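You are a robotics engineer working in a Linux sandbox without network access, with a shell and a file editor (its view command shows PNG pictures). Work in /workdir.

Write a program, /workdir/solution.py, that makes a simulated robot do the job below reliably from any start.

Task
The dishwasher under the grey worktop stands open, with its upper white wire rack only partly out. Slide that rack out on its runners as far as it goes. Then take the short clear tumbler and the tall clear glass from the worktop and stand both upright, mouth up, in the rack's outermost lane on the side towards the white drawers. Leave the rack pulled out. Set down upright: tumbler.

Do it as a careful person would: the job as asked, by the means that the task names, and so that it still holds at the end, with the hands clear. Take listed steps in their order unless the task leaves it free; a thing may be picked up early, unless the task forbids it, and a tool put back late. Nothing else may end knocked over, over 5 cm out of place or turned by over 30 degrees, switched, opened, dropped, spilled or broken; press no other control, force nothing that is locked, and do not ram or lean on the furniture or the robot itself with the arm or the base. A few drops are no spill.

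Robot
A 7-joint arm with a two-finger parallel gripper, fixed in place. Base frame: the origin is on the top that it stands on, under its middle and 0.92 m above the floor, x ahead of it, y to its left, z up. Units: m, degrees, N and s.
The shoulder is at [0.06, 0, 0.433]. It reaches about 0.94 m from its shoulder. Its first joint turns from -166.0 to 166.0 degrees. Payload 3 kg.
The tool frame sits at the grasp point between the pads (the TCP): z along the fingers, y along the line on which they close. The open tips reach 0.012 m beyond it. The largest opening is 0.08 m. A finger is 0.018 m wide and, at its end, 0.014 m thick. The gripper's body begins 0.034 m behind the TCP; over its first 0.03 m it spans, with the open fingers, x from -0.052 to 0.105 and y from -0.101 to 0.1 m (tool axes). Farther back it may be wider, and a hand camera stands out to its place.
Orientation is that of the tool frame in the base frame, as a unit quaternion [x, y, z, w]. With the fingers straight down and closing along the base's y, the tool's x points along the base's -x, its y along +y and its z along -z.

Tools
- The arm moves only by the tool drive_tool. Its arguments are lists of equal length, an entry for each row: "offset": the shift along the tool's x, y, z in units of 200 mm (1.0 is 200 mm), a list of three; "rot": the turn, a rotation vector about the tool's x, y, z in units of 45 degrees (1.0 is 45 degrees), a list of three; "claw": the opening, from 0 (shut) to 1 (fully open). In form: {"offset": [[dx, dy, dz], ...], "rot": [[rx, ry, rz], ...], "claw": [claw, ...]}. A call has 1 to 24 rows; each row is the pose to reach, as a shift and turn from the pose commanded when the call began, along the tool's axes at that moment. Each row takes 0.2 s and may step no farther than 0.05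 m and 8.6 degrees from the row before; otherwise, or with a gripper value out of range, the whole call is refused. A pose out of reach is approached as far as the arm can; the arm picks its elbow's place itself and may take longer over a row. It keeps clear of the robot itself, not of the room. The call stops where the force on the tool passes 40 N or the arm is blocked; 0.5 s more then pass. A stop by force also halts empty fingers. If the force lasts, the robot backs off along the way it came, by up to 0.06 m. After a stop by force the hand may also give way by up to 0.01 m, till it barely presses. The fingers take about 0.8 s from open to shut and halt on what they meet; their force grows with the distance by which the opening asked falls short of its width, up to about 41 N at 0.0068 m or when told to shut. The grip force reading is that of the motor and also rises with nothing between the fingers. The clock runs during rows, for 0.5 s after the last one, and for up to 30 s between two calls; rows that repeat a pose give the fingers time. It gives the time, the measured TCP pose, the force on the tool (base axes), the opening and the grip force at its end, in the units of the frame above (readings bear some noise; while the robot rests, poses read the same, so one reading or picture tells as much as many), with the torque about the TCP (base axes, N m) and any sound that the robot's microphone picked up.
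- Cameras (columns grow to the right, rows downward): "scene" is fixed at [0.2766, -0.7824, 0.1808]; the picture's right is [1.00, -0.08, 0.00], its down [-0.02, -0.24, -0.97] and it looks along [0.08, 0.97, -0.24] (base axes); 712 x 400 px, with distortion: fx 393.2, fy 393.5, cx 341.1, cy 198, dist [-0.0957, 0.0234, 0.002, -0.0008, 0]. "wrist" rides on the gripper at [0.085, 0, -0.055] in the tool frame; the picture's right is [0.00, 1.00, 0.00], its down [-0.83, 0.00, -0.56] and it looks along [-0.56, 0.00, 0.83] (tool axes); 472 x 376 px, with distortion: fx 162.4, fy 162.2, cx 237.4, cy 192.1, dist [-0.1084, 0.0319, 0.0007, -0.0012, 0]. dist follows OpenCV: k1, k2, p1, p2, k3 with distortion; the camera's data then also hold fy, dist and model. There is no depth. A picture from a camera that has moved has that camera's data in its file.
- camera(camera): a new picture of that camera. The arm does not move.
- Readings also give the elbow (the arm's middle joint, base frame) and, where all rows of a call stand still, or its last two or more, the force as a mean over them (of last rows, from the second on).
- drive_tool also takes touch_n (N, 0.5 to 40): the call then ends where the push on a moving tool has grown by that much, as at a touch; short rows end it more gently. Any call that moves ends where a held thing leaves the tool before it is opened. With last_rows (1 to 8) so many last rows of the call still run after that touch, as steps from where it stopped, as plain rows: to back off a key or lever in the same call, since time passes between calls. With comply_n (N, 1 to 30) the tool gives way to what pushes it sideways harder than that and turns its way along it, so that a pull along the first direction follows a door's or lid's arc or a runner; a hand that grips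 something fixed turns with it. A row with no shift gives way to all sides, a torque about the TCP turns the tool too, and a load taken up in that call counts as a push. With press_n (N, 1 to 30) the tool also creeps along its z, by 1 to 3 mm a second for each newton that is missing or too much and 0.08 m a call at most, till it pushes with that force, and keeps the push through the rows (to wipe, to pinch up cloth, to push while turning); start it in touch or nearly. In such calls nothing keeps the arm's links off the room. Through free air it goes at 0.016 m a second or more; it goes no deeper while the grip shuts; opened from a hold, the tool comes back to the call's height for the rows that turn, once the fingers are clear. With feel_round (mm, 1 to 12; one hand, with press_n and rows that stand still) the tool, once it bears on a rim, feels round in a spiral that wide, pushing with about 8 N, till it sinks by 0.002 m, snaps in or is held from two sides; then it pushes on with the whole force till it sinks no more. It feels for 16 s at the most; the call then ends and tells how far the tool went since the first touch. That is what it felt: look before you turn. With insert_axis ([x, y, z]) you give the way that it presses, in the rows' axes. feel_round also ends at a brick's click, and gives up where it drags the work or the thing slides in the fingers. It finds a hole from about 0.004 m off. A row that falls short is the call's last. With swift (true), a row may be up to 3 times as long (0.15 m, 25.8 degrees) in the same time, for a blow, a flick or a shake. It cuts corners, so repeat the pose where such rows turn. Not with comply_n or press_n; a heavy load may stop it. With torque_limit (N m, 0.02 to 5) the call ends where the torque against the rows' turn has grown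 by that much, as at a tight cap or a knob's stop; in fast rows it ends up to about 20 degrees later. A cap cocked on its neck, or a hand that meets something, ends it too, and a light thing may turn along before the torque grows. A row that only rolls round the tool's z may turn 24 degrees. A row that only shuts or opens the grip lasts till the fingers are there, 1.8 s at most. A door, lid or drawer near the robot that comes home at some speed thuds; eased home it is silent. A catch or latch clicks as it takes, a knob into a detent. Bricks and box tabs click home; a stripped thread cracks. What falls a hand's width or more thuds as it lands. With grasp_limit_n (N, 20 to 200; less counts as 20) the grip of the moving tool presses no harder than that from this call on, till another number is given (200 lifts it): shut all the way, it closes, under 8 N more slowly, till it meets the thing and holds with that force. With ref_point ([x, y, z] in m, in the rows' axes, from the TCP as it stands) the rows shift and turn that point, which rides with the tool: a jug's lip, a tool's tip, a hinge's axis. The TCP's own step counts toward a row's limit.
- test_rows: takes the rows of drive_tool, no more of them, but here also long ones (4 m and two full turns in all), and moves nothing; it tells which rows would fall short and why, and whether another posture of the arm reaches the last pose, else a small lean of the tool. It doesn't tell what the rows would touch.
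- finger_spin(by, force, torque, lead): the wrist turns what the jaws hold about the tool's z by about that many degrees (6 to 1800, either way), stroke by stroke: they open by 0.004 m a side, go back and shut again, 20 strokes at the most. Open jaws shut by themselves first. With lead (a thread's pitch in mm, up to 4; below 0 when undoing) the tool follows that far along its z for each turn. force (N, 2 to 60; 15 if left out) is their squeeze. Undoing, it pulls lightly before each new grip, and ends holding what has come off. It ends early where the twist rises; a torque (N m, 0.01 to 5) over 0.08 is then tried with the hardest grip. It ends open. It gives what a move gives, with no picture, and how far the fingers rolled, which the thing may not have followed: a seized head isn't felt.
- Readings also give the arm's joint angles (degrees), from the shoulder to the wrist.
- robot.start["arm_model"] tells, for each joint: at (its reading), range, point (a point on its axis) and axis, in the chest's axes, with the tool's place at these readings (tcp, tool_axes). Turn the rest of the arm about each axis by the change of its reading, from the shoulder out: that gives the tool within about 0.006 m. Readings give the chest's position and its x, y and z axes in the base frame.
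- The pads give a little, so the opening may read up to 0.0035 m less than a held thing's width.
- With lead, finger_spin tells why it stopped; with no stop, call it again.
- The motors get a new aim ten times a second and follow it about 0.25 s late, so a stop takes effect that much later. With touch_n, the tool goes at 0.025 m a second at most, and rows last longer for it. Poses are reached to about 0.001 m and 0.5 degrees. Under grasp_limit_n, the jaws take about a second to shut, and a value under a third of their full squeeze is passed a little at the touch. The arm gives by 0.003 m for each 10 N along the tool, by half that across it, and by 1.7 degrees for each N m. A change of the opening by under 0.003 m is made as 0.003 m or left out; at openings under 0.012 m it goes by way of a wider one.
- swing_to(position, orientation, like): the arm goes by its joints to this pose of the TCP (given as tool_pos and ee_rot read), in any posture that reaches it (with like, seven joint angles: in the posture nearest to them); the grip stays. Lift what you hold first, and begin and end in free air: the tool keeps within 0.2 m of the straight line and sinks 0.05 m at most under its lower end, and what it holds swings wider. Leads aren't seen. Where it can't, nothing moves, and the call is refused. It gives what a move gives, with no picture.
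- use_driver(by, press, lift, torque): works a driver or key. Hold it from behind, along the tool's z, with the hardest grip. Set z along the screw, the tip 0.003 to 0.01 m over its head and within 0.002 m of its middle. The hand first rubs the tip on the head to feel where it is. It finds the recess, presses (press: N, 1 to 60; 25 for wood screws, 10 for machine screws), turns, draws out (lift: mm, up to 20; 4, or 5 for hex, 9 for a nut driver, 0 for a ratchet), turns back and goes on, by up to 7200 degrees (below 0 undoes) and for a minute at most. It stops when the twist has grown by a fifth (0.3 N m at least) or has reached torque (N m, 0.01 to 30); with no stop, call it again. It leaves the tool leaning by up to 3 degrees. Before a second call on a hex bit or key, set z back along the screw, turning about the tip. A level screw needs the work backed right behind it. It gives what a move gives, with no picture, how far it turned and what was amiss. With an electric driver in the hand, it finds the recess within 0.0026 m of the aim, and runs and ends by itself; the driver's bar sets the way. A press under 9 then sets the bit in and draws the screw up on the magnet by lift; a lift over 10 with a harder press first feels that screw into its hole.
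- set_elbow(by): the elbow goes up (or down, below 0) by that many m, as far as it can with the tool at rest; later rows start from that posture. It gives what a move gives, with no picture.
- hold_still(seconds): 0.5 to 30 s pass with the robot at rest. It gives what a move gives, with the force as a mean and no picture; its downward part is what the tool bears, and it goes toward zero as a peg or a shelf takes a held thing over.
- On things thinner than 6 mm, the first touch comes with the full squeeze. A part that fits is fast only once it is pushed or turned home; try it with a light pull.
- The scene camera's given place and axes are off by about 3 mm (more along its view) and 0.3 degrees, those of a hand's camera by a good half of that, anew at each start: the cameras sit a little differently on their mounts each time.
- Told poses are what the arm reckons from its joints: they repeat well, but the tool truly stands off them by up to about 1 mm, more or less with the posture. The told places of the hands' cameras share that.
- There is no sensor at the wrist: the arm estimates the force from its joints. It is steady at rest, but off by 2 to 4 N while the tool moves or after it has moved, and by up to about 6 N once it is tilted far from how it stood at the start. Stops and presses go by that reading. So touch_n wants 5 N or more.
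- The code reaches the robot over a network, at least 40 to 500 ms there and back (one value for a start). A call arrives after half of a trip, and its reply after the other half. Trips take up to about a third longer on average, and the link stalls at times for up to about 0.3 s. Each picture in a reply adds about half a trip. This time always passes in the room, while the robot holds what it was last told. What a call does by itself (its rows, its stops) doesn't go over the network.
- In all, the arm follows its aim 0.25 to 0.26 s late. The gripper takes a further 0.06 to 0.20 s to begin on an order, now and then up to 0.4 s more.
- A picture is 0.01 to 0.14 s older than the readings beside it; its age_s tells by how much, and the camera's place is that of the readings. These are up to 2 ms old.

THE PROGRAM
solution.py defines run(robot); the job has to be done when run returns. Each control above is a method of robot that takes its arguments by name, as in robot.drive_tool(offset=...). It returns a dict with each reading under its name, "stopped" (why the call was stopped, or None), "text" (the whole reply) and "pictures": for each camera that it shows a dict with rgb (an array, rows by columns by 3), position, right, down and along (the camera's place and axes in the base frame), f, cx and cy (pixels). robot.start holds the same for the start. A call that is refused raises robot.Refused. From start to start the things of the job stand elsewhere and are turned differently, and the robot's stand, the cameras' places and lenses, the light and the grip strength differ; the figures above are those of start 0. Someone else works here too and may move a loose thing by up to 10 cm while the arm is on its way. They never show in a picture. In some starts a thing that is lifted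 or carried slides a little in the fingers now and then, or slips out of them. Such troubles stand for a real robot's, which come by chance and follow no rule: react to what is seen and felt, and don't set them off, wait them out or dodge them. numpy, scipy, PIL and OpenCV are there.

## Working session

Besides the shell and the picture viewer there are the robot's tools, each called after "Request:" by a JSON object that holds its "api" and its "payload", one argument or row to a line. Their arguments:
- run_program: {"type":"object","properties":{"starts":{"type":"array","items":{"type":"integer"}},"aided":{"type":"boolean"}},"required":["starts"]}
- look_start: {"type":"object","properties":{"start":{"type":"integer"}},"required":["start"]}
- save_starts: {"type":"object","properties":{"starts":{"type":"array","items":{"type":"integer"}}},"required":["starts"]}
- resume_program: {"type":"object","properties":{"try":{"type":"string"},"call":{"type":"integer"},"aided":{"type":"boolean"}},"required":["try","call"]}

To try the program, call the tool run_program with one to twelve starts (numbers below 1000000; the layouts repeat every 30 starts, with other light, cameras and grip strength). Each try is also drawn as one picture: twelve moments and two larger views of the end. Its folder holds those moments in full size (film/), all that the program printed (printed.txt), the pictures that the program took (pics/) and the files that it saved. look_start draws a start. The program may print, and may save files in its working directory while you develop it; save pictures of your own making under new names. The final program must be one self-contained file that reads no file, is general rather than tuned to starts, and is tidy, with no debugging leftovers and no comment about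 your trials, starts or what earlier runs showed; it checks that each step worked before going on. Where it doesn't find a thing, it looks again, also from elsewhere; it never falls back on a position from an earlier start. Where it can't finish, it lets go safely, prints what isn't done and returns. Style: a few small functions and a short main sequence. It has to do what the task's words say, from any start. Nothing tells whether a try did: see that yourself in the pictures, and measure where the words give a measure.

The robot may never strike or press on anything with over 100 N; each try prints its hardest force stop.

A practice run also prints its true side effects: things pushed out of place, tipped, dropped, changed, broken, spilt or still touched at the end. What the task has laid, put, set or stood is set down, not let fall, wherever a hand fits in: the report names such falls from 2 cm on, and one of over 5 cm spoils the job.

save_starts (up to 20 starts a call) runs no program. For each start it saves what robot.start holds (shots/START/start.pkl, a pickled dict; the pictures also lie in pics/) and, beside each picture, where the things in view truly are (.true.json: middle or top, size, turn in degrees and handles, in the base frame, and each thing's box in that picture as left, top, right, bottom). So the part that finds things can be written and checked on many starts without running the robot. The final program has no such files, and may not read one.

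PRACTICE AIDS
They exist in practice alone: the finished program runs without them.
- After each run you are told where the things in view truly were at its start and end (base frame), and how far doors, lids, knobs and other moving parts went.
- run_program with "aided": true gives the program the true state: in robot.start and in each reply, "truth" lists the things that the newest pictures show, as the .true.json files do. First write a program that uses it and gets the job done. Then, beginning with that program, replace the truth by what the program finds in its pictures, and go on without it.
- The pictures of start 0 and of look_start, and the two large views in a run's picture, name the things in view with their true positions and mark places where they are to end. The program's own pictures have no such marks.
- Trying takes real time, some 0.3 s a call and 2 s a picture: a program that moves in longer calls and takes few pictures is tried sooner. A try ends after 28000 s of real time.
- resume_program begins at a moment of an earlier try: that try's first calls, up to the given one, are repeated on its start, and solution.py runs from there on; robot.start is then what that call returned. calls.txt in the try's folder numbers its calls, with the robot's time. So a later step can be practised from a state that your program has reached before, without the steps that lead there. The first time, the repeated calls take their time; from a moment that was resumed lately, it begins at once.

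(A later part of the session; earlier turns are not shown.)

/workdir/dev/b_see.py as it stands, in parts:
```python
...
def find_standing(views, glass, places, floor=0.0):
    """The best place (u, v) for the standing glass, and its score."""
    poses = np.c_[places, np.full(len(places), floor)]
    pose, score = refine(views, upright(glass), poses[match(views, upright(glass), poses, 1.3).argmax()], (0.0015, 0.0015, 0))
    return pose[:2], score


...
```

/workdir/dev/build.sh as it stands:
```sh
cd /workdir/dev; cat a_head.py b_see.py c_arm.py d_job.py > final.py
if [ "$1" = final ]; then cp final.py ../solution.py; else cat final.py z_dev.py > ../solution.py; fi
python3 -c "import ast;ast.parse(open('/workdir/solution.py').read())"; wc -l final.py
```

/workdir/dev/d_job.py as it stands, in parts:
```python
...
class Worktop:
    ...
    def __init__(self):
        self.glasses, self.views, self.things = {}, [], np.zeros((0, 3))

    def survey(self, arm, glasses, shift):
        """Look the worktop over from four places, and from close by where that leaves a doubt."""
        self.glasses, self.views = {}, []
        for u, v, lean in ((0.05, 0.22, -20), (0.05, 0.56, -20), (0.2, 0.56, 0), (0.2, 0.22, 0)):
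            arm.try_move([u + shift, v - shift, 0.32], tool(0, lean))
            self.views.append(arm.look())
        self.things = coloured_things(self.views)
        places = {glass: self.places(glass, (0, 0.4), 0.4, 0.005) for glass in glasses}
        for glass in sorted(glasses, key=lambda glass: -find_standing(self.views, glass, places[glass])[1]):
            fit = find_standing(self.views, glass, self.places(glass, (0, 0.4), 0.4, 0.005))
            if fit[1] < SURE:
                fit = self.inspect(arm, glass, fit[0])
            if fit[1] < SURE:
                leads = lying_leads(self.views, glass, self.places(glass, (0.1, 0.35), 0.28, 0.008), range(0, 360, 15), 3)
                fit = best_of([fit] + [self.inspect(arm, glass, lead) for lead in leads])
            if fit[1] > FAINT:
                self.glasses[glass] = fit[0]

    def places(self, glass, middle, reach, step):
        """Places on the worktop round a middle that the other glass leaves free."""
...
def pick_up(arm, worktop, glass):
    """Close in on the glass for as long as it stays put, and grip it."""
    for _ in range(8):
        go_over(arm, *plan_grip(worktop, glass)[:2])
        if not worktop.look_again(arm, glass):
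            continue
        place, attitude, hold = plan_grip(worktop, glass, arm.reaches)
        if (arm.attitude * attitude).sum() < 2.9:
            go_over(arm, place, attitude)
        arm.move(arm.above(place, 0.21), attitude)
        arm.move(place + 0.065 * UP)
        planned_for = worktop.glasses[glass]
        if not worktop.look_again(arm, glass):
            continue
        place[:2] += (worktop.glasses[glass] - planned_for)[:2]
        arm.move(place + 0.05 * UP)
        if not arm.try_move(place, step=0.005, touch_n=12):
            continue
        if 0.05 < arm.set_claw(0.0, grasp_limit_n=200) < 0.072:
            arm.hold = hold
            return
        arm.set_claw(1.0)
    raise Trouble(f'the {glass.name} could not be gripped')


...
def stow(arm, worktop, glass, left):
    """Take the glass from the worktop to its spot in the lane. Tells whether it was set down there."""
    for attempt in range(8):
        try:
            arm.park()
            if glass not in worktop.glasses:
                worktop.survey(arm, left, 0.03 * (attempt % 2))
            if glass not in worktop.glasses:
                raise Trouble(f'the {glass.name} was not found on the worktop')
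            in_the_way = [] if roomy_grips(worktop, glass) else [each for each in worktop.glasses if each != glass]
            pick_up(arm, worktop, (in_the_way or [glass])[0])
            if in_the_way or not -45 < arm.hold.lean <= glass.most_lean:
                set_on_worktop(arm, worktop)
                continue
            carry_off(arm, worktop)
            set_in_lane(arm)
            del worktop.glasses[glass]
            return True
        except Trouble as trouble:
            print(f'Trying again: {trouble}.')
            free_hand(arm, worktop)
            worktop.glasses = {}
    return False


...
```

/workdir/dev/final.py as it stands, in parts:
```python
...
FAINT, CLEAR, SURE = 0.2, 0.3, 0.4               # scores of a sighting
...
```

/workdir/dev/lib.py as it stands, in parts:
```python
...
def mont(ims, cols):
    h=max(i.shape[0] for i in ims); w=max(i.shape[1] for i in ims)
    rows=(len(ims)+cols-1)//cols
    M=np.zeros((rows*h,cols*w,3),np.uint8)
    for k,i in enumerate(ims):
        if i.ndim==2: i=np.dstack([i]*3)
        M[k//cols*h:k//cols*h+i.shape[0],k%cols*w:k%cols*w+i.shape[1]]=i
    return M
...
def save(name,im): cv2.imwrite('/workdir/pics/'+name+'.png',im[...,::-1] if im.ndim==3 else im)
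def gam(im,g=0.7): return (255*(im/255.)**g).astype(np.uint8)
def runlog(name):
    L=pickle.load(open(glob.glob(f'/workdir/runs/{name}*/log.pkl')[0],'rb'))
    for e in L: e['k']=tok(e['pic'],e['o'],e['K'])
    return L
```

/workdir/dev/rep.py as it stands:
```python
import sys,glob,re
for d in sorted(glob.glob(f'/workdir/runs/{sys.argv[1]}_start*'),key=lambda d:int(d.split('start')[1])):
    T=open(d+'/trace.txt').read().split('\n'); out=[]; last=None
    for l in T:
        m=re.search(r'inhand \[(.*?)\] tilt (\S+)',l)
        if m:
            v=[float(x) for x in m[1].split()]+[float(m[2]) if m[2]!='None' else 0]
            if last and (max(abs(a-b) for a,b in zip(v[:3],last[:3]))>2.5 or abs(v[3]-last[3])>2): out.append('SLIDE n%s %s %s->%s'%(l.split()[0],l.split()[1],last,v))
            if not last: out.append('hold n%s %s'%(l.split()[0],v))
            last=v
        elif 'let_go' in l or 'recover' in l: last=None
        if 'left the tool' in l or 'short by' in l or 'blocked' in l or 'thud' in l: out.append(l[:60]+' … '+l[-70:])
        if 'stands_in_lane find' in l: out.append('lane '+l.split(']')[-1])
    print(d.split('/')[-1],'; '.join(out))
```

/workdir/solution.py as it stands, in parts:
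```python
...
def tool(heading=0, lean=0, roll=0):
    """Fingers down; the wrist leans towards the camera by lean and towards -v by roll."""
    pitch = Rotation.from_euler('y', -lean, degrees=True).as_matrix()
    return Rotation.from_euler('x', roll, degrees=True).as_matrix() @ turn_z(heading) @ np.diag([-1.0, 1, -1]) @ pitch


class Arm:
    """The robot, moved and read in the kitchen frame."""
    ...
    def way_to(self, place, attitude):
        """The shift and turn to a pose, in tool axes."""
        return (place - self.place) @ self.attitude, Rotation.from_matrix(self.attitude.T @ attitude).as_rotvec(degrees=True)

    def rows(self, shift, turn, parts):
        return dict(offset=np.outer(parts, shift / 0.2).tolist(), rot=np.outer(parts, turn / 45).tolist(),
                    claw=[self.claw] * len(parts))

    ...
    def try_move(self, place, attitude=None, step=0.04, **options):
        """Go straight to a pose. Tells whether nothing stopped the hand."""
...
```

```bash
cd /workdir/dev; python3 rep.py 019 | cut -c1-600; for s in 12 17 20 22 23 24; do echo "== $s"; grep -E "fit (inspect|survey)" ../runs/019_start$s/trace.txt | awk '{printf "%s:%s %s; ", substr($2,1,3), substr($3,6,3), $NF}'; echo; done; grep -B4 -A6 -E "40 N|passed" ../runs/019_start22/trace.txt | cut -c1-200 | head -30
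```

```text
019_start12 hold n98 [4.3, -1.2, 28.1, 0.0]; lane  0.25; hold n138 [0.3, -2.2, 48.3, 1.0]; lane  0.24
019_start17 hold n96 [-3.4, -0.2, 24.7, 0.0]; lane  0.33; hold n133 [11.6, -0.0, 6.9, 90.0]; SLIDE n137 _toppled_job>set_on_worktop [11.0, 0.4, 6.8, 90.0]->[11.7, 0.2, 6.6, 1.0]; hold n158 [-4.7, -0.5, 50.2, 0.0]; lane  0.34
019_start20 hold n99 [-3.8, -0.1, 25.7, 0.0]; SLIDE n101 _toppled_job>carry_off [-3.8, -0.1, 25.7, 0.0]->[-11.3, 33.3, 65.1, 0.0]; 101 _toppled_job>carry_off t 130.5 [0.0215 0.164  0.1152] F  … stopped in row 7: the held thing left the tool; the commanded pose is ; SLIDE n153 _toppled_job>carry_off [-11.3, 33.3, 65.1, 0.0]->[-4.2, -0.6, 25.6, 0.0]; lane  0.3; hold n195 [12.2, 0.4, 4.3, 89.0]; SLIDE n199 _toppled_job>set_on_worktop [11.3, 0.8, 4.5, 89.0]->[11.8, 0.2, 4.7, 1.0]; hold n221 [-2.0, -1.5, 49.8, 1.0]; lane  0.4
019_start22 hold n99 [-0.1, 0.1, 24.7, 0.0]; lane  0.48; hold n135 [-0.9, 0.4, 50.6, 0.0]; lane  0.29
019_start23 hold n114 [1.3, 0.1, 24.6, 0.0]; lane  0.4; hold n153 [12.8, -0.3, 5.3, 89.0]; SLIDE n157 _toppled_job>set_on_worktop [12.9, 0.5, 5.3, 90.0]->[13.5, -0.1, 6.0, 1.0]; hold n178 [-0.7, 0.2, 49.4, 0.0]; lane  0.36
019_start24 hold n91 [-1.2, -0.1, 24.9, 0.0]; lane  0.26; hold n131 [12.3, -0.6, 4.9, 89.0]; SLIDE n135 _toppled_job>set_on_worktop [12.0, -0.5, 4.9, 90.0]->[12.3, -0.3, 5.3, 1.0]; hold n159 [-1.2, 0.3, 50.9, 0.0]; lane  0.27
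== 12
sur:sta 0.36; ins:lyi 0.23; ins:sta 0.27; ins:lyi 0.14; ins:lyi 0.13; ins:lyi 0.28; ins:sta 0.17; ins:lyi 0.15; ins:lyi 0.18; ins:lyi 0.21; ins:sta 0.11; ins:lyi 0.17; ins:lyi 0.13; ins:lyi 0.21; ins:sta 0.2; ins:lyi 0.12; ins:lyi 0.15; sur:sta 0.32; ins:lyi 0.25; ins:sta 0.49; ins:lyi 0.17; ins:lyi 0.15; 
== 17
sur:sta 0.46; sur:sta 0.22; ins:lyi 0.28; ins:sta 0.18; ins:lyi 0.19; ins:lyi 0.17; ins:lyi 0.4; ins:sta 0.23; ins:lyi 0.39; ins:lyi 0.29; ins:lyi 0.31; ins:sta 0.19; ins:lyi 0.15; ins:lyi 0.12; ins:lyi 0.26; ins:sta 0.11; ins:lyi 0.16; ins:lyi 0.13; 
== 20
sur:sta 0.47; sur:sta 0.21; ins:lyi 0.31; ins:sta 0.19; ins:lyi 0.17; ins:lyi 0.14; ins:lyi 0.3; ins:sta 0.17; ins:lyi 0.29; ins:lyi 0.35; ins:lyi 0.33; ins:sta 0.18; ins:lyi 0.18; ins:lyi 0.16; ins:lyi 0.23; ins:sta 0.14; ins:lyi 0.2; ins:lyi 0.16; sur:sta 0.38; ins:lyi 0.26; ins:sta 0.47; ins:lyi 0.16; ins:lyi 0.15; sur:sta 0.24; ins:lyi 0.29; ins:sta 0.25; ins:lyi 0.23; ins:lyi 0.23; ins:lyi 0.26; ins:sta 0.16; ins:lyi 0.14; ins:lyi 0.13; ins:lyi 0.34; ins:sta 0.14; ins:lyi 0.35; ins:lyi 0.29; ins:lyi 0.24; ins:sta 0.08; ins:lyi 0.17; ins:lyi 0.17; 
== 22
sur:sta 0.37; ins:lyi 0.32; ins:sta 0.39; ins:lyi 0.19; ins:lyi 0.2; ins:lyi 0.21; ins:sta 0.17; ins:lyi 0.19; ins:lyi 0.17; ins:lyi 0.2; ins:sta 0.18; ins:lyi 0.19; ins:lyi 0.18; ins:lyi 0.23; ins:sta 0.31; ins:lyi 0.14; ins:lyi 0.13; sur:sta 0.36; ins:lyi 0.35; ins:sta 0.48; ins:lyi 0.25; ins:lyi 0.27; 
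== 23
sur:sta 0.39; ins:lyi 0.28; ins:sta 0.38; ins:lyi 0.17; ins:lyi 0.13; ins:lyi 0.24; ins:sta 0.22; ins:lyi 0.21; ins:lyi 0.18; ins:lyi 0.28; ins:sta 0.09; ins:lyi 0.21; ins:lyi 0.21; ins:lyi 0.26; ins:sta 0.18; ins:lyi 0.14; ins:lyi 0.14; sur:sta 0.28; ins:lyi 0.24; ins:sta 0.11; ins:lyi 0.16; ins:lyi 0.15; ins:lyi 0.36; ins:sta 0.11; ins:lyi 0.39; ins:lyi 0.33; ins:lyi 0.29; ins:sta 0.22; ins:lyi 0.16; ins:lyi 0.15; ins:lyi 0.21; ins:sta 0.17; ins:lyi 0.19; ins:lyi 0.16; 
== 24
sur:sta 0.42; sur:sta 0.25; ins:lyi 0.25; ins:sta 0.16; ins:lyi 0.24; ins:lyi 0.17; ins:lyi 0.44; ins:sta 0.24; ins:lyi 0.44; ins:lyi 0.37; ins:lyi 0.3; ins:sta 0.1; ins:lyi 0.2; ins:lyi 0.12; ins:lyi 0.3; ins:sta 0.17; ins:lyi 0.26; ins:lyi 0.22; 
1 _toppled_job>_topple t 2.2 [0.2338 0.4562 0.2696] F [ 1.3 -0.9 -0.3] w 0.0 20.5 [61 37 11 90 -8 54 30]  
2 _toppled_job>_topple t 4.3 [0.2338 0.4552 0.139 ] F [ 0.7 -0.7  0.4] w 0.0 20.6 [ 62  50   9  88 -11  42  31]  
3 _toppled_job>_topple t 5.8 [0.2383 0.4262 0.1395] F [0.8 0.4 1. ] w 0.0 0.1 [ 60  49   9  91 -11  41  29]  stopped in row 4: the force on the tool passed its limit at 40 N (the 
4 _topple>rise t 7.3 [0.2374 0.4257 0.2692] F [ 0.1 -0.4  0.1] w 0.0 0.0 [58 36 12 92 -9 53 28]  
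5 _toppled_job>park t 10.5 [0.0806 0.0199 0.3003] F [ 1.2 -0.6  2. ] w 0.0797 0.1 [ 27   3   2 136   0  41 -16]  
6 CAM find_rack>look
7 _toppled_job>find_rack t 13.4 [0.02   0.0007 0.3003] F [ 0.6 -0.8 -0.3] w 0.0797 0.1 [ 25  -5   0 146   0  38 -20]  
8 CAM find_rack>look
   fit run find_rack [-0.0018 -0.015  -0.2625] 0.35
```

```bash
cd /workdir/dev; cat > st.py <<'E'
import sys,glob
for d in sorted(sum([glob.glob(f'/workdir/runs/{a}_start*') for a in sys.argv[1:]],[])):
    T=open(d+'/trace.txt').read().split('\n'); out=[]; name=''
    for i,l in enumerate(T):
        if l.startswith('   plan'):
            if l.split()[1]!=name: name=l.split()[1]; out.append('| '+name[:3])
        if 'CAM look_again' in l: out.append(T[i+1].split()[-1]+('L' if 'lying' in T[i+1] else ''))
        if 'fit' in l and 'see_rack' in l: out.append('r'+l.split()[-1])
    print(d.split('/')[-1],*out)
E
python3 st.py 017 019
```

```text
017_start0 r0.63 r0.68 | tum 0.52 0.57 0.46 0.48 | tal 0.63 0.66
017_start12 r0.55 r0.59 | tum 0.5 0.58 0.44 0.41 | tal 0.56 0.56
017_start13 r0.69 r0.65 | tum 0.48 0.5 | tal 0.69 0.65 0.64
017_start14 r0.62 r0.67 | tum 0.47 0.56 | tal 0.56 0.64
017_start15 r0.64 r0.62 | tum 0.44 0.39 | tal 0.57 0.6
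017_start2 r0.66 r0.72 | tum 0.5 0.51 | tal 0.68 0.65
017_start3 r0.68 r0.72 | tum 0.56 0.5 0.55 0.52 | tal 0.61 0.63 0.59
017_start5 r0.66 r0.7 | tum 0.45 0.56 0.52 0.53 | tal 0.73 0.65 0.61
017_start6 r0.71 r0.71 | tum 0.49 0.56 | tal 0.71 0.67
017_start7 r0.64 r0.69 | tum 0.53 0.57 | tal 0.74 0.71
017_start8 r0.55 r0.59 | tum 0.45 0.45 | tal 0.64 0.62 0.61
017_start9 r0.61 r0.67 | tum 0.44 0.5 | tal 0.63 0.62
019_start12 r0.55 r0.57 | tum 0.47 0.6 0.43 0.55 r0.57 | tal 0.53 0.53 0.57 r0.53
019_start17 r0.69 r0.7 | tum 0.52 0.54 0.55 0.52 r0.74 | tal 0.42L 0.53L 0.7 0.64 r0.68
019_start20 r0.66 r0.71 | tum 0.54 0.48 0.52 0.51 0.59 0.5 r0.71 | tal 0.39L 0.53L 0.69 0.67 r0.68
019_start22 r0.55 r0.54 | tum 0.57 0.61 0.47 0.59 r0.56 | tal 0.45 0.54 r0.53
019_start23 r0.67 r0.64 | tum 0.52 0.49 r0.63 | tal 0.36L 0.45L 0.67 0.61 r0.62
019_start24 r0.54 r0.56 | tum 0.46 0.49 r0.56 | tal 0.43L 0.5L 0.61 0.62 0.6 r0.51
```

```bash
cd /workdir/dev; python3 - <<'E'
s=open('d_job.py').read()
s=s.replace("def survey(self, arm, glasses, shift):","def survey(self, arm, glasses):")
s=s.replace("        self.glasses, self.views = {}, []\n        for u, v","        shift, enough = 0.03 * (self.surveys % 2), SURE if self.surveys else CLEAR\n        self.glasses, self.views, self.surveys = {}, [], self.surveys + 1\n        for u, v")
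s=s.replace("self.glasses, self.views, self.things = {}, [], np.zeros((0, 3))","self.glasses, self.things, self.views, self.surveys = {}, np.zeros((0, 3)), [], 0")
s=s.replace("if fit[1] < SURE:","if fit[1] < enough:")
s=s.replace("""        places = {glass: self.places(glass, (0, 0.4), 0.4, 0.005) for glass in glasses}
        for glass in sorted(glasses, key=lambda glass: -find_standing(self.views, glass, places[glass])[1]):
            fit = find_standing(self.views, glass, self.places(glass, (0, 0.4), 0.4, 0.005))
""","""
        def anywhere(glass):
            return find_standing(self.views, glass, self.places(glass, (0, 0.4), 0.4, 0.005))

        for glass in sorted(glasses, key=lambda glass: -anywhere(glass)[1]):
            fit = anywhere(glass)
""")
s=s.replace("worktop.survey(arm, left, 0.03 * (attempt % 2))","worktop.survey(arm, left)").replace("for attempt in range(8):","for _ in range(8):")
open('d_job.py','w').write(s)
E
sh build.sh
```

```text
842 final.py
```

Request:
{"api": "run_program", "payload": {
  "starts": [31,40,41,44,46,48,49,51,56,57,58,59],
  "aided": true
}}

```text
start 31: the program ran to its end; ended at 294 s after 176 calls; force stops 0; side effects: none; picture: runs/020_start31/film.png
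truly, at the start (base frame, m): upper dishwasher rack middle [0.442, 0.028, -0.32], slid to 0.18 (shut 0.0, open 0.44); plain tumbler middle [0.315, -0.048, 0.05], turned 152.0 degrees; tall glass middle [0.64, 0.27, 0.075], turned -82.0 degrees; dishwasher water valve middle [0.728, -0.303, 0.109], turned to 180.0 degrees (shut 0.0, open 180.0)
truly, at the end (base frame, m): upper dishwasher rack middle [0.442, -0.232, -0.32], slid to 0.44 (shut 0.0, open 0.44); plain tumbler middle [0.254, -0.302, -0.296], turned 151.0 degrees; upper rack glass lane top [0.252, -0.23, -0.346], turned 0.0 degrees; tall glass middle [0.255, -0.372, -0.271], turned -80.0 degrees; dishwasher water valve middle [0.728, -0.303, 0.109], turned to 180.0 degrees (shut 0.0, open 180.0)
truly, parts that move: upper dishwasher rack slides from 0 (shut) to 440 (open) mm: 180 at the start, 180 to 440 on the way, 440 at the end; dishwasher water valve turns from 0 (shut) to 180 (open) degrees: 180 at the start, 180 to 180 on the way, 180 at the end; upper spray arm turns from 0 (shut) to 360 (open) degrees: 0 at the start, 0 to 0 on the way, 0 at the end; detergent flap turns from 0 (shut) to 100 (open) degrees: -0 at the start, -0 to -0 on the way, -0 at the end; dishwasher door turns from 0 (shut) to 88 (open) degrees: 49 at the start, 49 to 49 on the way, 49 at the end; bottle pull-out drawer slides from 0 (shut) to 420 (open) mm: 0 at the start, 0 to 0 on the way, 0 at the end
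Trying again: the tumbler is no longer where it was seen.
Trying again: the tumbler is no longer where it was seen.
Trying again: the tumbler is no longer where it was seen.
Trying again: the tumbler is no longer where it was seen.
Done.

start 40: the program ran to its end; ended at 223 s after 129 calls; force stops 0; side effects: none; picture: runs/020_start40/film.png
truly, at the start (base frame, m): upper dishwasher rack middle [0.292, 0.332, -0.32], slid to 0.18 (shut 0.0, open 0.44); plain tumbler middle [0.215, 0.445, 0.05], turned -130.0 degrees; upper rack glass lane top [0.157, 0.199, -0.346], turned 45.0 degrees; tall glass middle [0.397, 0.667, 0.075], turned 23.0 degrees
truly, at the end (base frame, m): upper dishwasher rack middle [0.476, 0.148, -0.32], slid to 0.44 (shut 0.0, open 0.44); plain tumbler middle [0.393, -0.034, -0.296], turned -130.0 degrees; upper rack glass lane top [0.341, 0.016, -0.346], turned 45.0 degrees; tall glass middle [0.446, -0.084, -0.271], turned 19.0 degrees; dishwasher water valve middle [0.729, 0.301, 0.109], turned to 180.0 degrees (shut 0.0, open 180.0)
truly, parts that move: upper dishwasher rack slides from 0 (shut) to 440 (open) mm: 180 at the start, 180 to 440 on the way, 440 at the end; dishwasher water valve turns from 0 (shut) to 180 (open) degrees: 180 at the start, 180 to 180 on the way, 180 at the end; upper spray arm turns from 0 (shut) to 360 (open) degrees: 0 at the start, 0 to 0 on the way, 0 at the end; detergent flap turns from 0 (shut) to 100 (open) degrees: -0 at the start, -0 to -0 on the way, -0 at the end; dishwasher door turns from 0 (shut) to 88 (open) degrees: 49 at the start, 49 to 49 on the way, 49 at the end; bottle pull-out drawer slides from 0 (shut) to 420 (open) mm: 0 at the start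, 0 to 0 on the way, 0 at the end
Done.

start 41: the program ran to its end; ended at 184 s after 125 calls; force stops 0; side effects: none; picture: runs/020_start41/film.png
truly, at the start (base frame, m): upper dishwasher rack middle [0.342, 0.028, -0.32], slid to 0.18 (shut 0.0, open 0.44); plain tumbler middle [0.558, 0.241, 0.05], turned 44.0 degrees; upper rack glass lane top [0.152, 0.03, -0.346], turned 0.0 degrees; tall glass middle [0.327, 0.21, 0.075], turned -161.0 degrees; dishwasher water valve middle [0.628, -0.303, 0.109], turned to 180.0 degrees (shut 0.0, open 180.0)
truly, at the end (base frame, m): upper dishwasher rack middle [0.342, -0.232, -0.32], slid to 0.44 (shut 0.0, open 0.44); plain tumbler middle [0.154, -0.303, -0.296], turned 43.0 degrees; upper rack glass lane top [0.152, -0.23, -0.346], turned 0.0 degrees; tall glass middle [0.156, -0.373, -0.271], turned -161.0 degrees; dishwasher water valve middle [0.628, -0.303, 0.109], turned to 180.0 degrees (shut 0.0, open 180.0)
truly, parts that move: upper dishwasher rack slides from 0 (shut) to 440 (open) mm: 180 at the start, 180 to 440 on the way, 440 at the end; dishwasher water valve turns from 0 (shut) to 180 (open) degrees: 180 at the start, 180 to 180 on the way, 180 at the end; upper spray arm turns from 0 (shut) to 360 (open) degrees: 0 at the start, 0 to 0 on the way, 0 at the end; detergent flap turns from 0 (shut) to 100 (open) degrees: -0 at the start, -0 to -0 on the way, -0 at the end; dishwasher door turns from 0 (shut) to 88 (open) degrees: 49 at the start, 49 to 49 on the way, 49 at the end; bottle pull-out drawer slides from 0 (shut) to 420 (open) mm: 0 at the start, 0 to 0 on the way, 0 at the end
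Done.

start 44: the program ran to its end; ended at 215 s after 122 calls; force stops 0; side effects: none; picture: runs/020_start44/film.png
truly, at the start (base frame, m): upper dishwasher rack middle [0.342, 0.028, -0.32], slid to 0.18 (shut 0.0, open 0.44); plain tumbler middle [0.393, 0.007, 0.05], turned 19.0 degrees; upper rack glass lane top [0.152, 0.03, -0.346], turned 0.0 degrees; tall glass middle [0.293, 0.273, 0.075], turned 71.0 degrees; pink pot holder pad middle [0.685, 0.355, 0.375], its own corners [[0.696, 0.491, 0.376], [0.684, 0.349, 0.239], [0.695, 0.222, 0.373], [0.687, 0.356, 0.516]], 10% lying open; pink pot holder middle [0.687, 0.355, 0.523], turned -91.0 degrees
truly, at the end (base frame, m): upper dishwasher rack middle [0.342, -0.232, -0.32], slid to 0.44 (shut 0.0, open 0.44); plain tumbler middle [0.155, -0.303, -0.296], turned 19.0 degrees; upper rack glass lane top [0.152, -0.23, -0.346], turned 0.0 degrees; tall glass middle [0.157, -0.375, -0.271], turned 71.0 degrees; dishwasher water valve middle [0.628, -0.303, 0.109], turned to 180.0 degrees (shut 0.0, open 180.0)
truly, parts that move: upper dishwasher rack slides from 0 (shut) to 440 (open) mm: 180 at the start, 180 to 440 on the way, 440 at the end; dishwasher water valve turns from 0 (shut) to 180 (open) degrees: 180 at the start, 180 to 180 on the way, 180 at the end; upper spray arm turns from 0 (shut) to 360 (open) degrees: 0 at the start, 0 to 0 on the way, -0 at the end; detergent flap turns from 0 (shut) to 100 (open) degrees: -0 at the start, -0 to -0 on the way, -0 at the end; dishwasher door turns from 0 (shut) to 88 (open) degrees: 49 at the start, 49 to 49 on the way, 49 at the end; bottle pull-out drawer slides from 0 (shut) to 420 (open) mm: 0 at the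 start, 0 to 0 on the way, 0 at the end
Done.

start 46: the program ran to its end; ended at 198 s after 124 calls; force stops 0; side effects: none; picture: runs/020_start46/film.png
truly, at the start (base frame, m): upper dishwasher rack middle [-0.028, 0.442, -0.32], slid to 0.18 (shut 0.0, open 0.44); plain tumbler middle [-0.107, 0.401, 0.05], turned -178.0 degrees; upper rack glass lane top [-0.03, 0.252, -0.346], turned 90.0 degrees; tall glass middle [-0.014, 0.408, 0.075], turned 75.0 degrees; dishwasher water valve middle [0.303, 0.728, 0.109], turned to 180.0 degrees (shut 0.0, open 180.0)
truly, at the end (base frame, m): upper dishwasher rack middle [0.232, 0.442, -0.32], slid to 0.44 (shut 0.0, open 0.44); plain tumbler middle [0.304, 0.254, -0.296], turned 136.0 degrees; upper rack glass lane top [0.23, 0.252, -0.346], turned 90.0 degrees; tall glass middle [0.375, 0.253, -0.271], turned 75.0 degrees; dishwasher water valve middle [0.303, 0.728, 0.109], turned to 180.0 degrees (shut 0.0, open 180.0)
truly, parts that move: upper dishwasher rack slides from 0 (shut) to 440 (open) mm: 180 at the start, 180 to 440 on the way, 440 at the end; dishwasher water valve turns from 0 (shut) to 180 (open) degrees: 180 at the start, 180 to 180 on the way, 180 at the end; upper spray arm turns from 0 (shut) to 360 (open) degrees: 0 at the start, 0 to 0 on the way, -0 at the end; detergent flap turns from 0 (shut) to 100 (open) degrees: -0 at the start, -0 to -0 on the way, -0 at the end; dishwasher door turns from 0 (shut) to 88 (open) degrees: 49 at the start, 49 to 49 on the way, 49 at the end; bottle pull-out drawer slides from 0 (shut) to 420 (open) mm: 0 at the start, 0 to 0 on the way, 0 at the end
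Done.

start 48: the program ran to its end; ended at 196 s after 128 calls; force stops 0; side effects: none; picture: runs/020_start48/film.png
truly, at the start (base frame, m): upper dishwasher rack middle [0.292, 0.332, -0.32], slid to 0.18 (shut 0.0, open 0.44); plain tumbler middle [0.295, 0.689, 0.05], turned 180.0 degrees; upper rack glass lane top [0.157, 0.199, -0.346], turned 45.0 degrees; tall glass middle [0.148, 0.638, 0.075], turned -37.0 degrees; dishwasher water valve middle [0.729, 0.301, 0.109], turned to 180.0 degrees (shut 0.0, open 180.0)
truly, at the end (base frame, m): upper dishwasher rack middle [0.476, 0.148, -0.32], slid to 0.44 (shut 0.0, open 0.44); plain tumbler middle [0.396, -0.036, -0.296], turned -179.0 degrees; upper rack glass lane top [0.341, 0.015, -0.346], turned 45.0 degrees; tall glass middle [0.446, -0.084, -0.271], turned -7.0 degrees; dishwasher water valve middle [0.729, 0.301, 0.109], turned to 180.0 degrees (shut 0.0, open 180.0)
truly, parts that move: upper dishwasher rack slides from 0 (shut) to 440 (open) mm: 180 at the start, 180 to 440 on the way, 440 at the end; dishwasher water valve turns from 0 (shut) to 180 (open) degrees: 180 at the start, 180 to 180 on the way, 180 at the end; upper spray arm turns from 0 (shut) to 360 (open) degrees: 0 at the start, 0 to 0 on the way, 0 at the end; detergent flap turns from 0 (shut) to 100 (open) degrees: -0 at the start, -0 to -0 on the way, -0 at the end; dishwasher door turns from 0 (shut) to 88 (open) degrees: 49 at the start, 49 to 49 on the way, 49 at the end; bottle pull-out drawer slides from 0 (shut) to 420 (open) mm: 0 at the start, 0 to 0 on the way, 0 at the end
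Done.

start 49: the program ran to its end; ended at 187 s after 121 calls; force stops 0; side effects: none; picture: runs/020_start49/film.png
truly, at the start (base frame, m): upper dishwasher rack middle [0.442, 0.028, -0.32], slid to 0.18 (shut 0.0, open 0.44); plain tumbler middle [0.423, 0.066, 0.05], turned 92.0 degrees; upper rack glass lane top [0.252, 0.03, -0.346], turned 0.0 degrees; tall glass middle [0.668, 0.14, 0.075], turned -157.0 degrees; dishwasher water valve middle [0.728, -0.303, 0.109], turned to 180.0 degrees (shut 0.0, open 180.0)
truly, at the end (base frame, m): upper dishwasher rack middle [0.442, -0.232, -0.32], slid to 0.44 (shut 0.0, open 0.44); plain tumbler middle [0.255, -0.303, -0.296], turned 92.0 degrees; upper rack glass lane top [0.252, -0.23, -0.346], turned 0.0 degrees; tall glass middle [0.253, -0.377, -0.271], turned -157.0 degrees; dishwasher water valve middle [0.728, -0.303, 0.109], turned to 180.0 degrees (shut 0.0, open 180.0)
truly, parts that move: upper dishwasher rack slides from 0 (shut) to 440 (open) mm: 180 at the start, 180 to 440 on the way, 440 at the end; dishwasher water valve turns from 0 (shut) to 180 (open) degrees: 180 at the start, 180 to 180 on the way, 180 at the end; upper spray arm turns from 0 (shut) to 360 (open) degrees: 0 at the start, 0 to 0 on the way, -0 at the end; detergent flap turns from 0 (shut) to 100 (open) degrees: -0 at the start, -0 to -0 on the way, -0 at the end; dishwasher door turns from 0 (shut) to 88 (open) degrees: 49 at the start, 49 to 49 on the way, 49 at the end; bottle pull-out drawer slides from 0 (shut) to 420 (open) mm: 0 at the start, 0 to 0 on the way, 0 at the end
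Done.

start 51: the program ran to its end; ended at 213 s after 125 calls; force stops 0; side effects: none; picture: runs/020_start51/film.png
truly, at the start (base frame, m): upper dishwasher rack middle [0.292, 0.332, -0.32], slid to 0.18 (shut 0.0, open 0.44); plain tumbler middle [0.202, 0.618, 0.05], turned -179.0 degrees; tall glass middle [0.255, 0.748, 0.075], turned 102.0 degrees; pink pot holder pad middle [0.304, 0.806, 0.375], its own corners [[0.215, 0.91, 0.376], [0.307, 0.801, 0.239], [0.405, 0.719, 0.373], [0.305, 0.808, 0.516]], 10% lying open; beige pot holder middle [-0.135, 0.695, 0.387], turned 45.0 degrees; blue slotted block middle [0.051, 0.744, 0.093], turned 48.0 degrees; pink pot holder middle [0.305, 0.808, 0.523], turned -46.0 degrees
truly, at the end (base frame, m): upper dishwasher rack middle [0.476, 0.148, -0.32], slid to 0.44 (shut 0.0, open 0.44); plain tumbler middle [0.393, -0.033, -0.296], turned -178.0 degrees; upper rack glass lane top [0.341, 0.016, -0.346], turned 45.0 degrees; tall glass middle [0.446, -0.082, -0.271], turned 72.0 degrees; dishwasher water valve middle [0.729, 0.301, 0.109], turned to 180.0 degrees (shut 0.0, open 180.0)
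truly, parts that move: upper dishwasher rack slides from 0 (shut) to 440 (open) mm: 180 at the start, 180 to 440 on the way, 440 at the end; dishwasher water valve turns from 0 (shut) to 180 (open) degrees: 180 at the start, 180 to 180 on the way, 180 at the end; upper spray arm turns from 0 (shut) to 360 (open) degrees: 0 at the start, 0 to 0 on the way, -0 at the end; detergent flap turns from 0 (shut) to 100 (open) degrees: -0 at the start, -0 to -0 on the way, -0 at the end; dishwasher door turns from 0 (shut) to 88 (open) degrees: 49 at the start, 49 to 49 on the way, 49 at the end; bottle pull-out drawer slides from 0 (shut) to 420 (open) mm: 0 at the start, 0 to 0 on the way, 0 at the end
Done.

start 56: the program ran to its end; ended at 193 s after 124 calls; force stops 0; side effects: none; picture: runs/020_start56/film.png
truly, at the start (base frame, m): upper dishwasher rack middle [-0.028, 0.442, -0.32], slid to 0.18 (shut 0.0, open 0.44); plain tumbler middle [-0.131, 0.432, 0.05], turned 52.0 degrees; tall glass middle [-0.134, 0.609, 0.075], turned -113.0 degrees; dishwasher water valve middle [0.303, 0.728, 0.109], turned to 180.0 degrees (shut 0.0, open 180.0); blue slotted block middle [-0.303, 0.562, 0.093], turned 93.0 degrees; dishwasher inlet hose middle [0.144, 0.77, -0.252]
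truly, at the end (base frame, m): upper dishwasher rack middle [0.232, 0.442, -0.32], slid to 0.44 (shut 0.0, open 0.44); plain tumbler middle [0.305, 0.255, -0.296], turned 52.0 degrees; upper rack glass lane top [0.23, 0.252, -0.346], turned 90.0 degrees; tall glass middle [0.374, 0.253, -0.271], turned -113.0 degrees; dishwasher water valve middle [0.303, 0.728, 0.109], turned to 180.0 degrees (shut 0.0, open 180.0)
truly, parts that move: upper dishwasher rack slides from 0 (shut) to 440 (open) mm: 180 at the start, 180 to 440 on the way, 440 at the end; dishwasher water valve turns from 0 (shut) to 180 (open) degrees: 180 at the start, 180 to 180 on the way, 180 at the end; upper spray arm turns from 0 (shut) to 360 (open) degrees: 0 at the start, 0 to 0 on the way, 0 at the end; detergent flap turns from 0 (shut) to 100 (open) degrees: -0 at the start, -0 to -0 on the way, -0 at the end; dishwasher door turns from 0 (shut) to 88 (open) degrees: 49 at the start, 49 to 49 on the way, 49 at the end; bottle pull-out drawer slides from 0 (shut) to 420 (open) mm: 0 at the start, 0 to 0 on the way, 0 at the end
Done.

start 57: the program ran to its end; ended at 181 s after 124 calls; force stops 0; side effects: none; picture: runs/020_start57/film.png
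truly, at the start (base frame, m): upper dishwasher rack middle [0.292, 0.332, -0.32], slid to 0.18 (shut 0.0, open 0.44); plain tumbler middle [0.306, 0.551, 0.05], turned 129.0 degrees; upper rack glass lane top [0.157, 0.199, -0.346], turned 45.0 degrees; tall glass middle [-0.009, 0.37, 0.075], turned 18.0 degrees; blue slotted block middle [0.006, 0.561, 0.093], turned 48.0 degrees
truly, at the end (base frame, m): upper dishwasher rack middle [0.476, 0.148, -0.32], slid to 0.44 (shut 0.0, open 0.44); plain tumbler middle [0.394, -0.035, -0.296], turned 129.0 degrees; upper rack glass lane top [0.341, 0.015, -0.346], turned 45.0 degrees; tall glass middle [0.444, -0.087, -0.271], turned 18.0 degrees; dishwasher water valve middle [0.729, 0.301, 0.109], turned to 180.0 degrees (shut 0.0, open 180.0)
truly, parts that move: upper dishwasher rack slides from 0 (shut) to 440 (open) mm: 180 at the start, 180 to 440 on the way, 440 at the end; dishwasher water valve turns from 0 (shut) to 180 (open) degrees: 180 at the start, 180 to 180 on the way, 180 at the end; upper spray arm turns from 0 (shut) to 360 (open) degrees: 0 at the start, 0 to 0 on the way, 0 at the end; detergent flap turns from 0 (shut) to 100 (open) degrees: -0 at the start, -0 to -0 on the way, -0 at the end; dishwasher door turns from 0 (shut) to 88 (open) degrees: 49 at the start, 49 to 49 on the way, 49 at the end; bottle pull-out drawer slides from 0 (shut) to 420 (open) mm: 0 at the start, 0 to 0 on the way, 0 at the end
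Done.

start 58: the program ran to its end; ended at 228 s after 154 calls; force stops 0; side effects: none; picture: runs/020_start58/film.png
truly, at the start (base frame, m): upper dishwasher rack middle [0.442, 0.028, -0.32], slid to 0.18 (shut 0.0, open 0.44); plain tumbler middle [0.705, 0.096, 0.05], turned 40.0 degrees; upper rack glass lane top [0.252, 0.03, -0.346], turned 0.0 degrees; tall glass middle [0.47, 0.31, 0.075], turned -116.0 degrees; pink pot holder pad middle [0.785, 0.355, 0.375], its own corners [[0.796, 0.491, 0.376], [0.784, 0.349, 0.239], [0.795, 0.222, 0.373], [0.787, 0.356, 0.516]], 10% lying open; dishwasher water valve middle [0.728, -0.303, 0.109], turned to 180.0 degrees (shut 0.0, open 180.0)
truly, at the end (base frame, m): upper dishwasher rack middle [0.442, -0.232, -0.32], slid to 0.44 (shut 0.0, open 0.44); plain tumbler middle [0.255, -0.306, -0.296], turned 39.0 degrees; upper rack glass lane top [0.252, -0.23, -0.346], turned 0.0 degrees; tall glass middle [0.252, -0.375, -0.271], turned -115.0 degrees; dishwasher water valve middle [0.728, -0.303, 0.109], turned to 180.0 degrees (shut 0.0, open 180.0)
truly, parts that move: upper dishwasher rack slides from 0 (shut) to 440 (open) mm: 180 at the start, 180 to 440 on the way, 440 at the end; dishwasher water valve turns from 0 (shut) to 180 (open) degrees: 180 at the start, 180 to 180 on the way, 180 at the end; upper spray arm turns from 0 (shut) to 360 (open) degrees: 0 at the start, 0 to 0 on the way, -0 at the end; detergent flap turns from 0 (shut) to 100 (open) degrees: -0 at the start, -0 to -0 on the way, -0 at the end; dishwasher door turns from 0 (shut) to 88 (open) degrees: 49 at the start, 49 to 49 on the way, 49 at the end; bottle pull-out drawer slides from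 0 (shut) to 420 (open) mm: 0 at the start, 0 to 0 on the way, 0 at the end
Trying again: the tumbler slipped out of the fingers.
Done.

start 59: the program ran to its end; ended at 191 s after 127 calls; force stops 0; side effects: none; picture: runs/020_start59/film.png
truly, at the start (base frame, m): upper dishwasher rack middle [0.392, 0.028, -0.32], slid to 0.18 (shut 0.0, open 0.44); plain tumbler middle [0.652, 0.008, 0.05], turned -49.0 degrees; upper rack glass lane top [0.202, 0.03, -0.346], turned 0.0 degrees; tall glass middle [0.719, 0.292, 0.075], turned -74.0 degrees; dishwasher water valve middle [0.678, -0.303, 0.109], turned to 180.0 degrees (shut 0.0, open 180.0)
truly, at the end (base frame, m): upper dishwasher rack middle [0.392, -0.232, -0.32], slid to 0.44 (shut 0.0, open 0.44); plain tumbler middle [0.205, -0.305, -0.296], turned -50.0 degrees; upper rack glass lane top [0.202, -0.23, -0.346], turned 0.0 degrees; tall glass middle [0.204, -0.377, -0.271], turned -74.0 degrees; dishwasher water valve middle [0.678, -0.303, 0.109], turned to 180.0 degrees (shut 0.0, open 180.0)
truly, parts that move: upper dishwasher rack slides from 0 (shut) to 440 (open) mm: 180 at the start, 179.7 to 440 on the way, 440 at the end; dishwasher water valve turns from 0 (shut) to 180 (open) degrees: 180 at the start, 180 to 180 on the way, 180 at the end; upper spray arm turns from 0 (shut) to 360 (open) degrees: 0 at the start, 0 to 0 on the way, -0 at the end; detergent flap turns from 0 (shut) to 100 (open) degrees: -0 at the start, -0 to -0 on the way, -0 at the end; dishwasher door turns from 0 (shut) to 88 (open) degrees: 49 at the start, 49 to 49 on the way, 49 at the end; bottle pull-out drawer slides from 0 (shut) to 420 (open) mm: 0 at the start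, 0 to 0 on the way, 0 at the end
Done.
```

```bash
cd /workdir/dev; python3 rep.py 020 | cut -c1-330; python3 st.py 020; grep -E "fit|plan|go_over" ../runs/020_start31/trace.txt | cut -c1-130 | sed -n 4,22p; cat > q.py <<'E'
from lib import *
L=[e for e in runlog('020_start31') if 'look_again' in e['tag']][:6]
ims=[]
for e in L:
    t=[t for t in e['truth'] if 'tumbler' in t['name']]; im=gam(e['pic']['rgb'])[:310].copy()
    if t:
        p=(np.array(t[0]['centre'])-e['o'])@e['K']; print(e['n'],p.round(3),e['pose'][0].round(3))
    ims.append(im)
save('a',mont(ims,3))
E
python3 q.py
```

```text
020_start31 hold n108 [-0.7, -0.4, 25.0, 0.0]; lane  0.28; hold n148 [-3.3, 0.0, 50.2, 0.0]; lane  0.27
020_start40 hold n60 [-4.3, -0.0, 24.4, 0.0]; lane  0.31; hold n101 [16.0, 0.1, 56.8, 0.0]; lane  0.36
020_start41 hold n58 [-2.5, 0.7, 23.9, 0.0]; lane  0.31; hold n97 [-2.8, 0.8, 50.3, 0.0]; lane  0.35
020_start44 hold n59 [0.9, 0.0, 24.4, 0.0]; lane  0.27; hold n96 [-1.0, 0.1, 49.4, 1.0]; lane  0.34
020_start46 45 survey t 66.5 [0.1432 0.5585 0.3195] F [ 0.8 -0.7  0.3] w … stopped in row 4: the arm was blocked (arm near the robot's body); the; hold n58 [-12.3, -0.8, 30.1, 0.0]; lane  0.38; hold n95 [0.4, -0.4, 49.4, 1.0]; lane  0.46
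020_start48 hold n59 [-2.5, -0.1, 24.1, 0.0]; lane  0.37; hold n100 [-3.4, 0.8, 50.0, 1.0]; lane  0.34
020_start49 hold n58 [0.6, 0.4, 25.4, 0.0]; lane  0.35; hold n95 [2.2, -1.6, 49.6, 1.0]; lane  0.42
020_start51 hold n58 [-3.3, -0.2, 24.9, 0.0]; lane  0.33; hold n98 [14.1, 0.7, 56.2, 0.0]; lane  0.35
020_start56 hold n58 [-2.1, 0.3, 24.6, 0.0]; lane  0.34; hold n96 [-4.7, 1.3, 49.8, 1.0]; lane  0.34
020_start57 hold n59 [-2.9, -0.0, 24.7, 0.0]; lane  0.23; hold n97 [-0.7, 0.2, 49.5, 0.0]; lane  0.37
020_start58 hold n60 [-1.3, -6.4, 64.2, 0.0]; 60 carry_off t 79.4 [0.2586 0.2971 0.1142] F [-1.5  0.2  0.2 … stopped in row 2: the held thing left the tool; the commanded pose is ; SLIDE n88 carry_off [-1.3, -6.4, 64.2, 0.0]->[-5.7, -0.2, 24.6, 0.0]; lane  0.42; hold n127 [-2.3, -0.3, 49.5, 0.0]; lane  0.39
020_start59 hold n59 [-2.0, -0.0, 25.1, 0.0]; lane  0.39; hold n97 [29.1, -0.4, 54.1, 1.0]; lane  0.41
020_start31 r0.64 r0.7 | tum 0.3 0.25 0.28 0.28 0.32 0.58 r0.7 | tal 0.68 0.66 r0.65
020_start40 r0.66 r0.75 | tum 0.52 0.5 r0.74 | tal 0.58 0.54 r0.69
020_start41 r0.67 r0.72 | tum 0.47 0.5 r0.71 | tal 0.72 0.7 r0.66
020_start44 r0.65 r0.71 | tum 0.43 0.5 r0.73 | tal 0.57 0.61 r0.66
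020_start46 r0.74 r0.75 | tum 0.39 0.57 r0.74 | tal 0.7 0.69 r0.72
020_start48 r0.66 r0.67 | tum 0.66 0.63 r0.68 | tal 0.7 0.69 r0.62
020_start49 r0.57 r0.54 | tum 0.46 0.54 r0.52 | tal 0.47 0.52 r0.52
020_start51 r0.67 r0.52 | tum 0.56 0.51 r0.49 | tal 0.56 0.51 0.44 r0.47
020_start56 r0.64 r0.69 | tum 0.54 0.47 r0.69 | tal 0.65 0.6 r0.66
020_start57 r0.56 r0.59 | tum 0.56 0.58 r0.59 | tal 0.65 0.67 r0.56
020_start58 r0.66 r0.62 | tum 0.54 0.57 0.55 0.59 r0.66 | tal 0.56 0.63 r0.59
020_start59 r0.69 r0.74 | tum 0.53 0.55 r0.73 | tal 0.56 0.59 r0.71
   fit anywhere find_standing [-0.1335  0.1541  0.    ] 0.42
   fit anywhere find_standing [0.1915 0.4705 0.    ] 0.54
   fit anywhere find_standing [0.1915 0.4705 0.    ] 0.54
   fit anywhere find_standing [-0.1335  0.1541  0.    ] 0.42
   plan tumbler [-0.133  0.154] lean 0 hd 0 gap 0.315
51 pick_up>go_over t 72.9 [-0.0722  0.1444  0.2494] F [ 0.2 -0.6 -1. ] w 0.0799 0.0 [-12 -18   3 171   3  27 -11]  
   fit look_again find_standing [-0.1311  0.1517  0.    ] 0.3
   fit anywhere find_standing [-0.133   0.1534  0.    ] 0.46
   fit anywhere find_standing [0.1915 0.4689 0.    ] 0.53
   fit anywhere find_standing [0.1915 0.4689 0.    ] 0.53
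   fit anywhere find_standing [-0.133   0.1534  0.    ] 0.46
   plan tumbler [-0.133  0.153] lean 0 hd 0 gap 0.338
63 pick_up>go_over t 92.6 [-0.07    0.1409  0.2495] F [ 1.1 -0.1 -0.5] w 0.0799 0.0 [-14 -18   4 170   3  27 -12]  
   fit look_again find_standing [-0.1316  0.1527  0.    ] 0.25
   fit anywhere find_standing [-0.1331  0.1549  0.    ] 0.43
   fit anywhere find_standing [0.1907 0.4698 0.    ] 0.53
   fit anywhere find_standing [0.1907 0.4698 0.    ] 0.53
   fit anywhere find_standing [-0.1331  0.1549  0.    ] 0.43
   plan tumbler [-0.133  0.155] lean 0 hd 0 gap 0.319
52 [-0.131  0.151  0.05 ] [-0.072  0.144  0.249]
64 [-0.131  0.151  0.05 ] [-0.07   0.141  0.25 ]
76 [-0.131  0.151  0.05 ] [-0.07   0.143  0.25 ]
88 [-0.131  0.151  0.05 ] [-0.071  0.14   0.25 ]
100 [-0.131  0.151  0.05 ] [-0.071  0.145  0.249]
104 [-0.131  0.151  0.05 ] [-0.131  0.152  0.139]
```

View /workdir/pics/a.png

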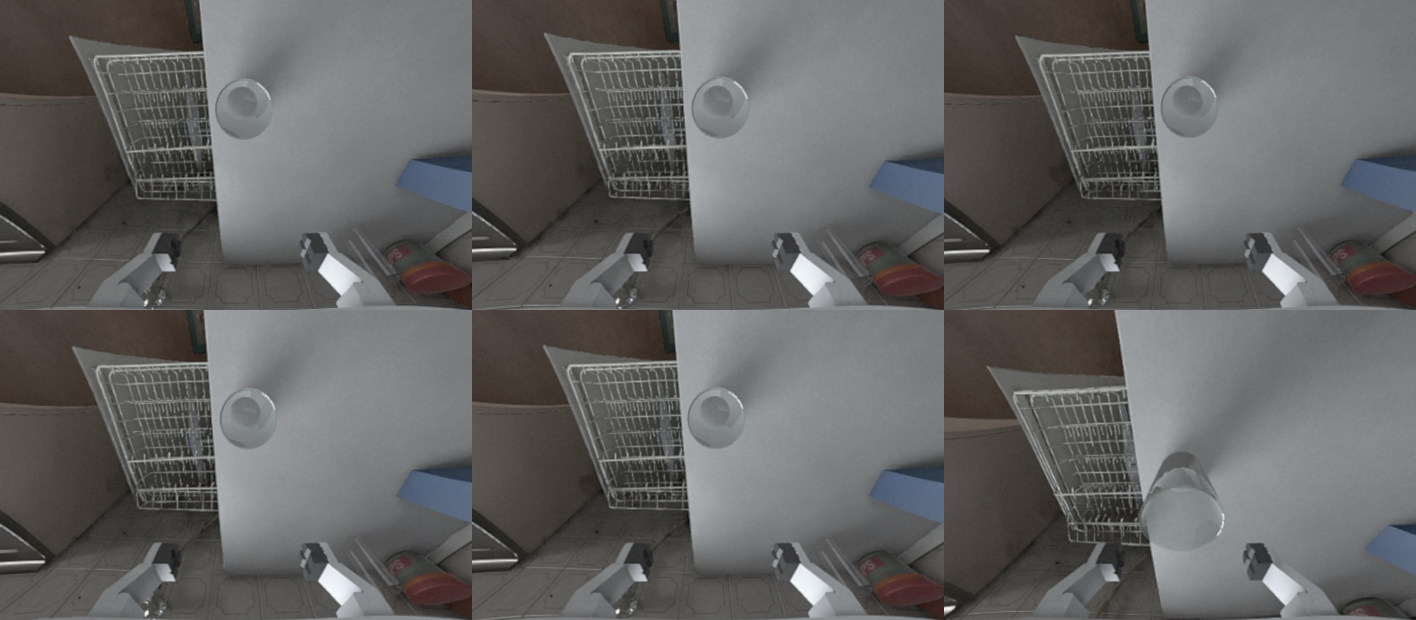

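```bash
cd /workdir/dev; grep -E "^(3[89]|4[0-9]) " ../runs/020_start46/trace.txt | cut -c1-220; grep -E "^(3[89]|4[0-9]) " ../runs/020_start56/trace.txt | grep -v CAM | cut -c1-220; cat > r2.py <<'E'

def _run(robot):
    L = pickle.load(open('/workdir/runs/020_start46/log.pkl', 'rb'))
    arm = Arm(robot); arm.origin, arm.axes = L[-1]['o'], L[-1]['K']
    arm.state = robot.r.hold_still(seconds=0.5)
    print(robot.r.test_rows(**arm.rows(*arm.way_to(np.array([0.2,0.56,0.32]), tool()), np.arange(1,5)/4))['text'])
    arm.try_move(np.array([0.2,0.56,0.32]), tool()); print(arm.state['text'])
E
sh build.sh; cat r2.py >> ../solution.py
```

```text
38 park t 55.9 [ 0.0197 -0.1403  0.0991] F [ 0.  -1.6  0. ] w 0.08 0.1 [ 63  36  -4 125   6  19 -35]  
39 park t 58.0 [0.0801 0.0192 0.3004] F [-0.1 -1.5  0.1] w 0.08 0.0 [ 78   9  -1 128   0  43 -13]  
40 park t 59.6 [0.0815 0.0205 0.3   ] F [-0.4 -1.2  0.4] w 0.08 0.1 [ 78   9  -1 128   1  43 -14]  
41 survey t 62.2 [0.05   0.22   0.3193] F [ 1.7 -2.8 -0.2] w 0.08 0.0 [ 92  11   6 119   2  70   8]  
42 CAM survey>look
43 survey t 64.9 [0.0486 0.5602 0.3208] F [ 1.3 -2.1  0.2] w 0.08 0.0 [108  35  24  86  -1  77  41]  
44 CAM survey>look
45 survey t 66.5 [0.1432 0.5585 0.3195] F [ 0.8 -0.7  0.3] w 0.08 0.1 [108  44  24  72 -12  74  41]  stopped in row 4: the arm was blocked (arm near the robot's body); the
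46 CAM survey>look
47 survey t 69.9 [0.1993 0.2225 0.32  ] F [ 0.5 -1.5  0.7] w 0.08 0.0 [ 79  25  20 102 -10  54  14]  
48 CAM survey>look
49 pick_up>go_over t 74.7 [-0.0451  0.3088  0.2498] F [ 1.4 -1.   1.4] w 0.08 0.1 [ 81   9  34 136 -14  56 -10]  
38 park t 53.6 [ 0.0201 -0.14    0.1005] F [-0.6  0.1 -0.9] w 0.08 0.0 [ 74  37 -13 124  22  21 -46]  
39 park t 55.8 [0.0806 0.0196 0.3001] F [-1.5 -0.3 -0.6] w 0.08 0.1 [ 97  10 -20 128   4  43 -16]  
40 park t 56.5 [0.0798 0.0193 0.2998] F [-0.9 -0.1 -1.2] w 0.08 0.2 [ 97   9 -20 128   5  43 -16]  
41 survey t 59.1 [0.0503 0.2191 0.3201] F [ 0.  -0.2  0.4] w 0.08 0.0 [110  11 -13 119   5  70   5]  
43 survey t 62.5 [0.0519 0.5604 0.3206] F [ 0.3 -0.1  1.3] w 0.08 0.1 [108  36  24  85  -1  77  41]  
45 survey t 64.0 [0.1995 0.5606 0.3207] F [-0.8  0.3  0.1] w 0.08 0.1 [110  51  21  60 -17  72  40]  
47 survey t 67.3 [0.2019 0.2212 0.3197] F [0.3 0.3 0.2] w 0.08 0.0 [ 78  26  21 101 -11  55  14]  
49 pick_up>go_over t 71.8 [-0.0144  0.3313  0.2494] F [ 0.5 -0.6  0.5] w 0.08 0.0 [ 83   6  30 143  -6  31  28]  
842 final.py
```

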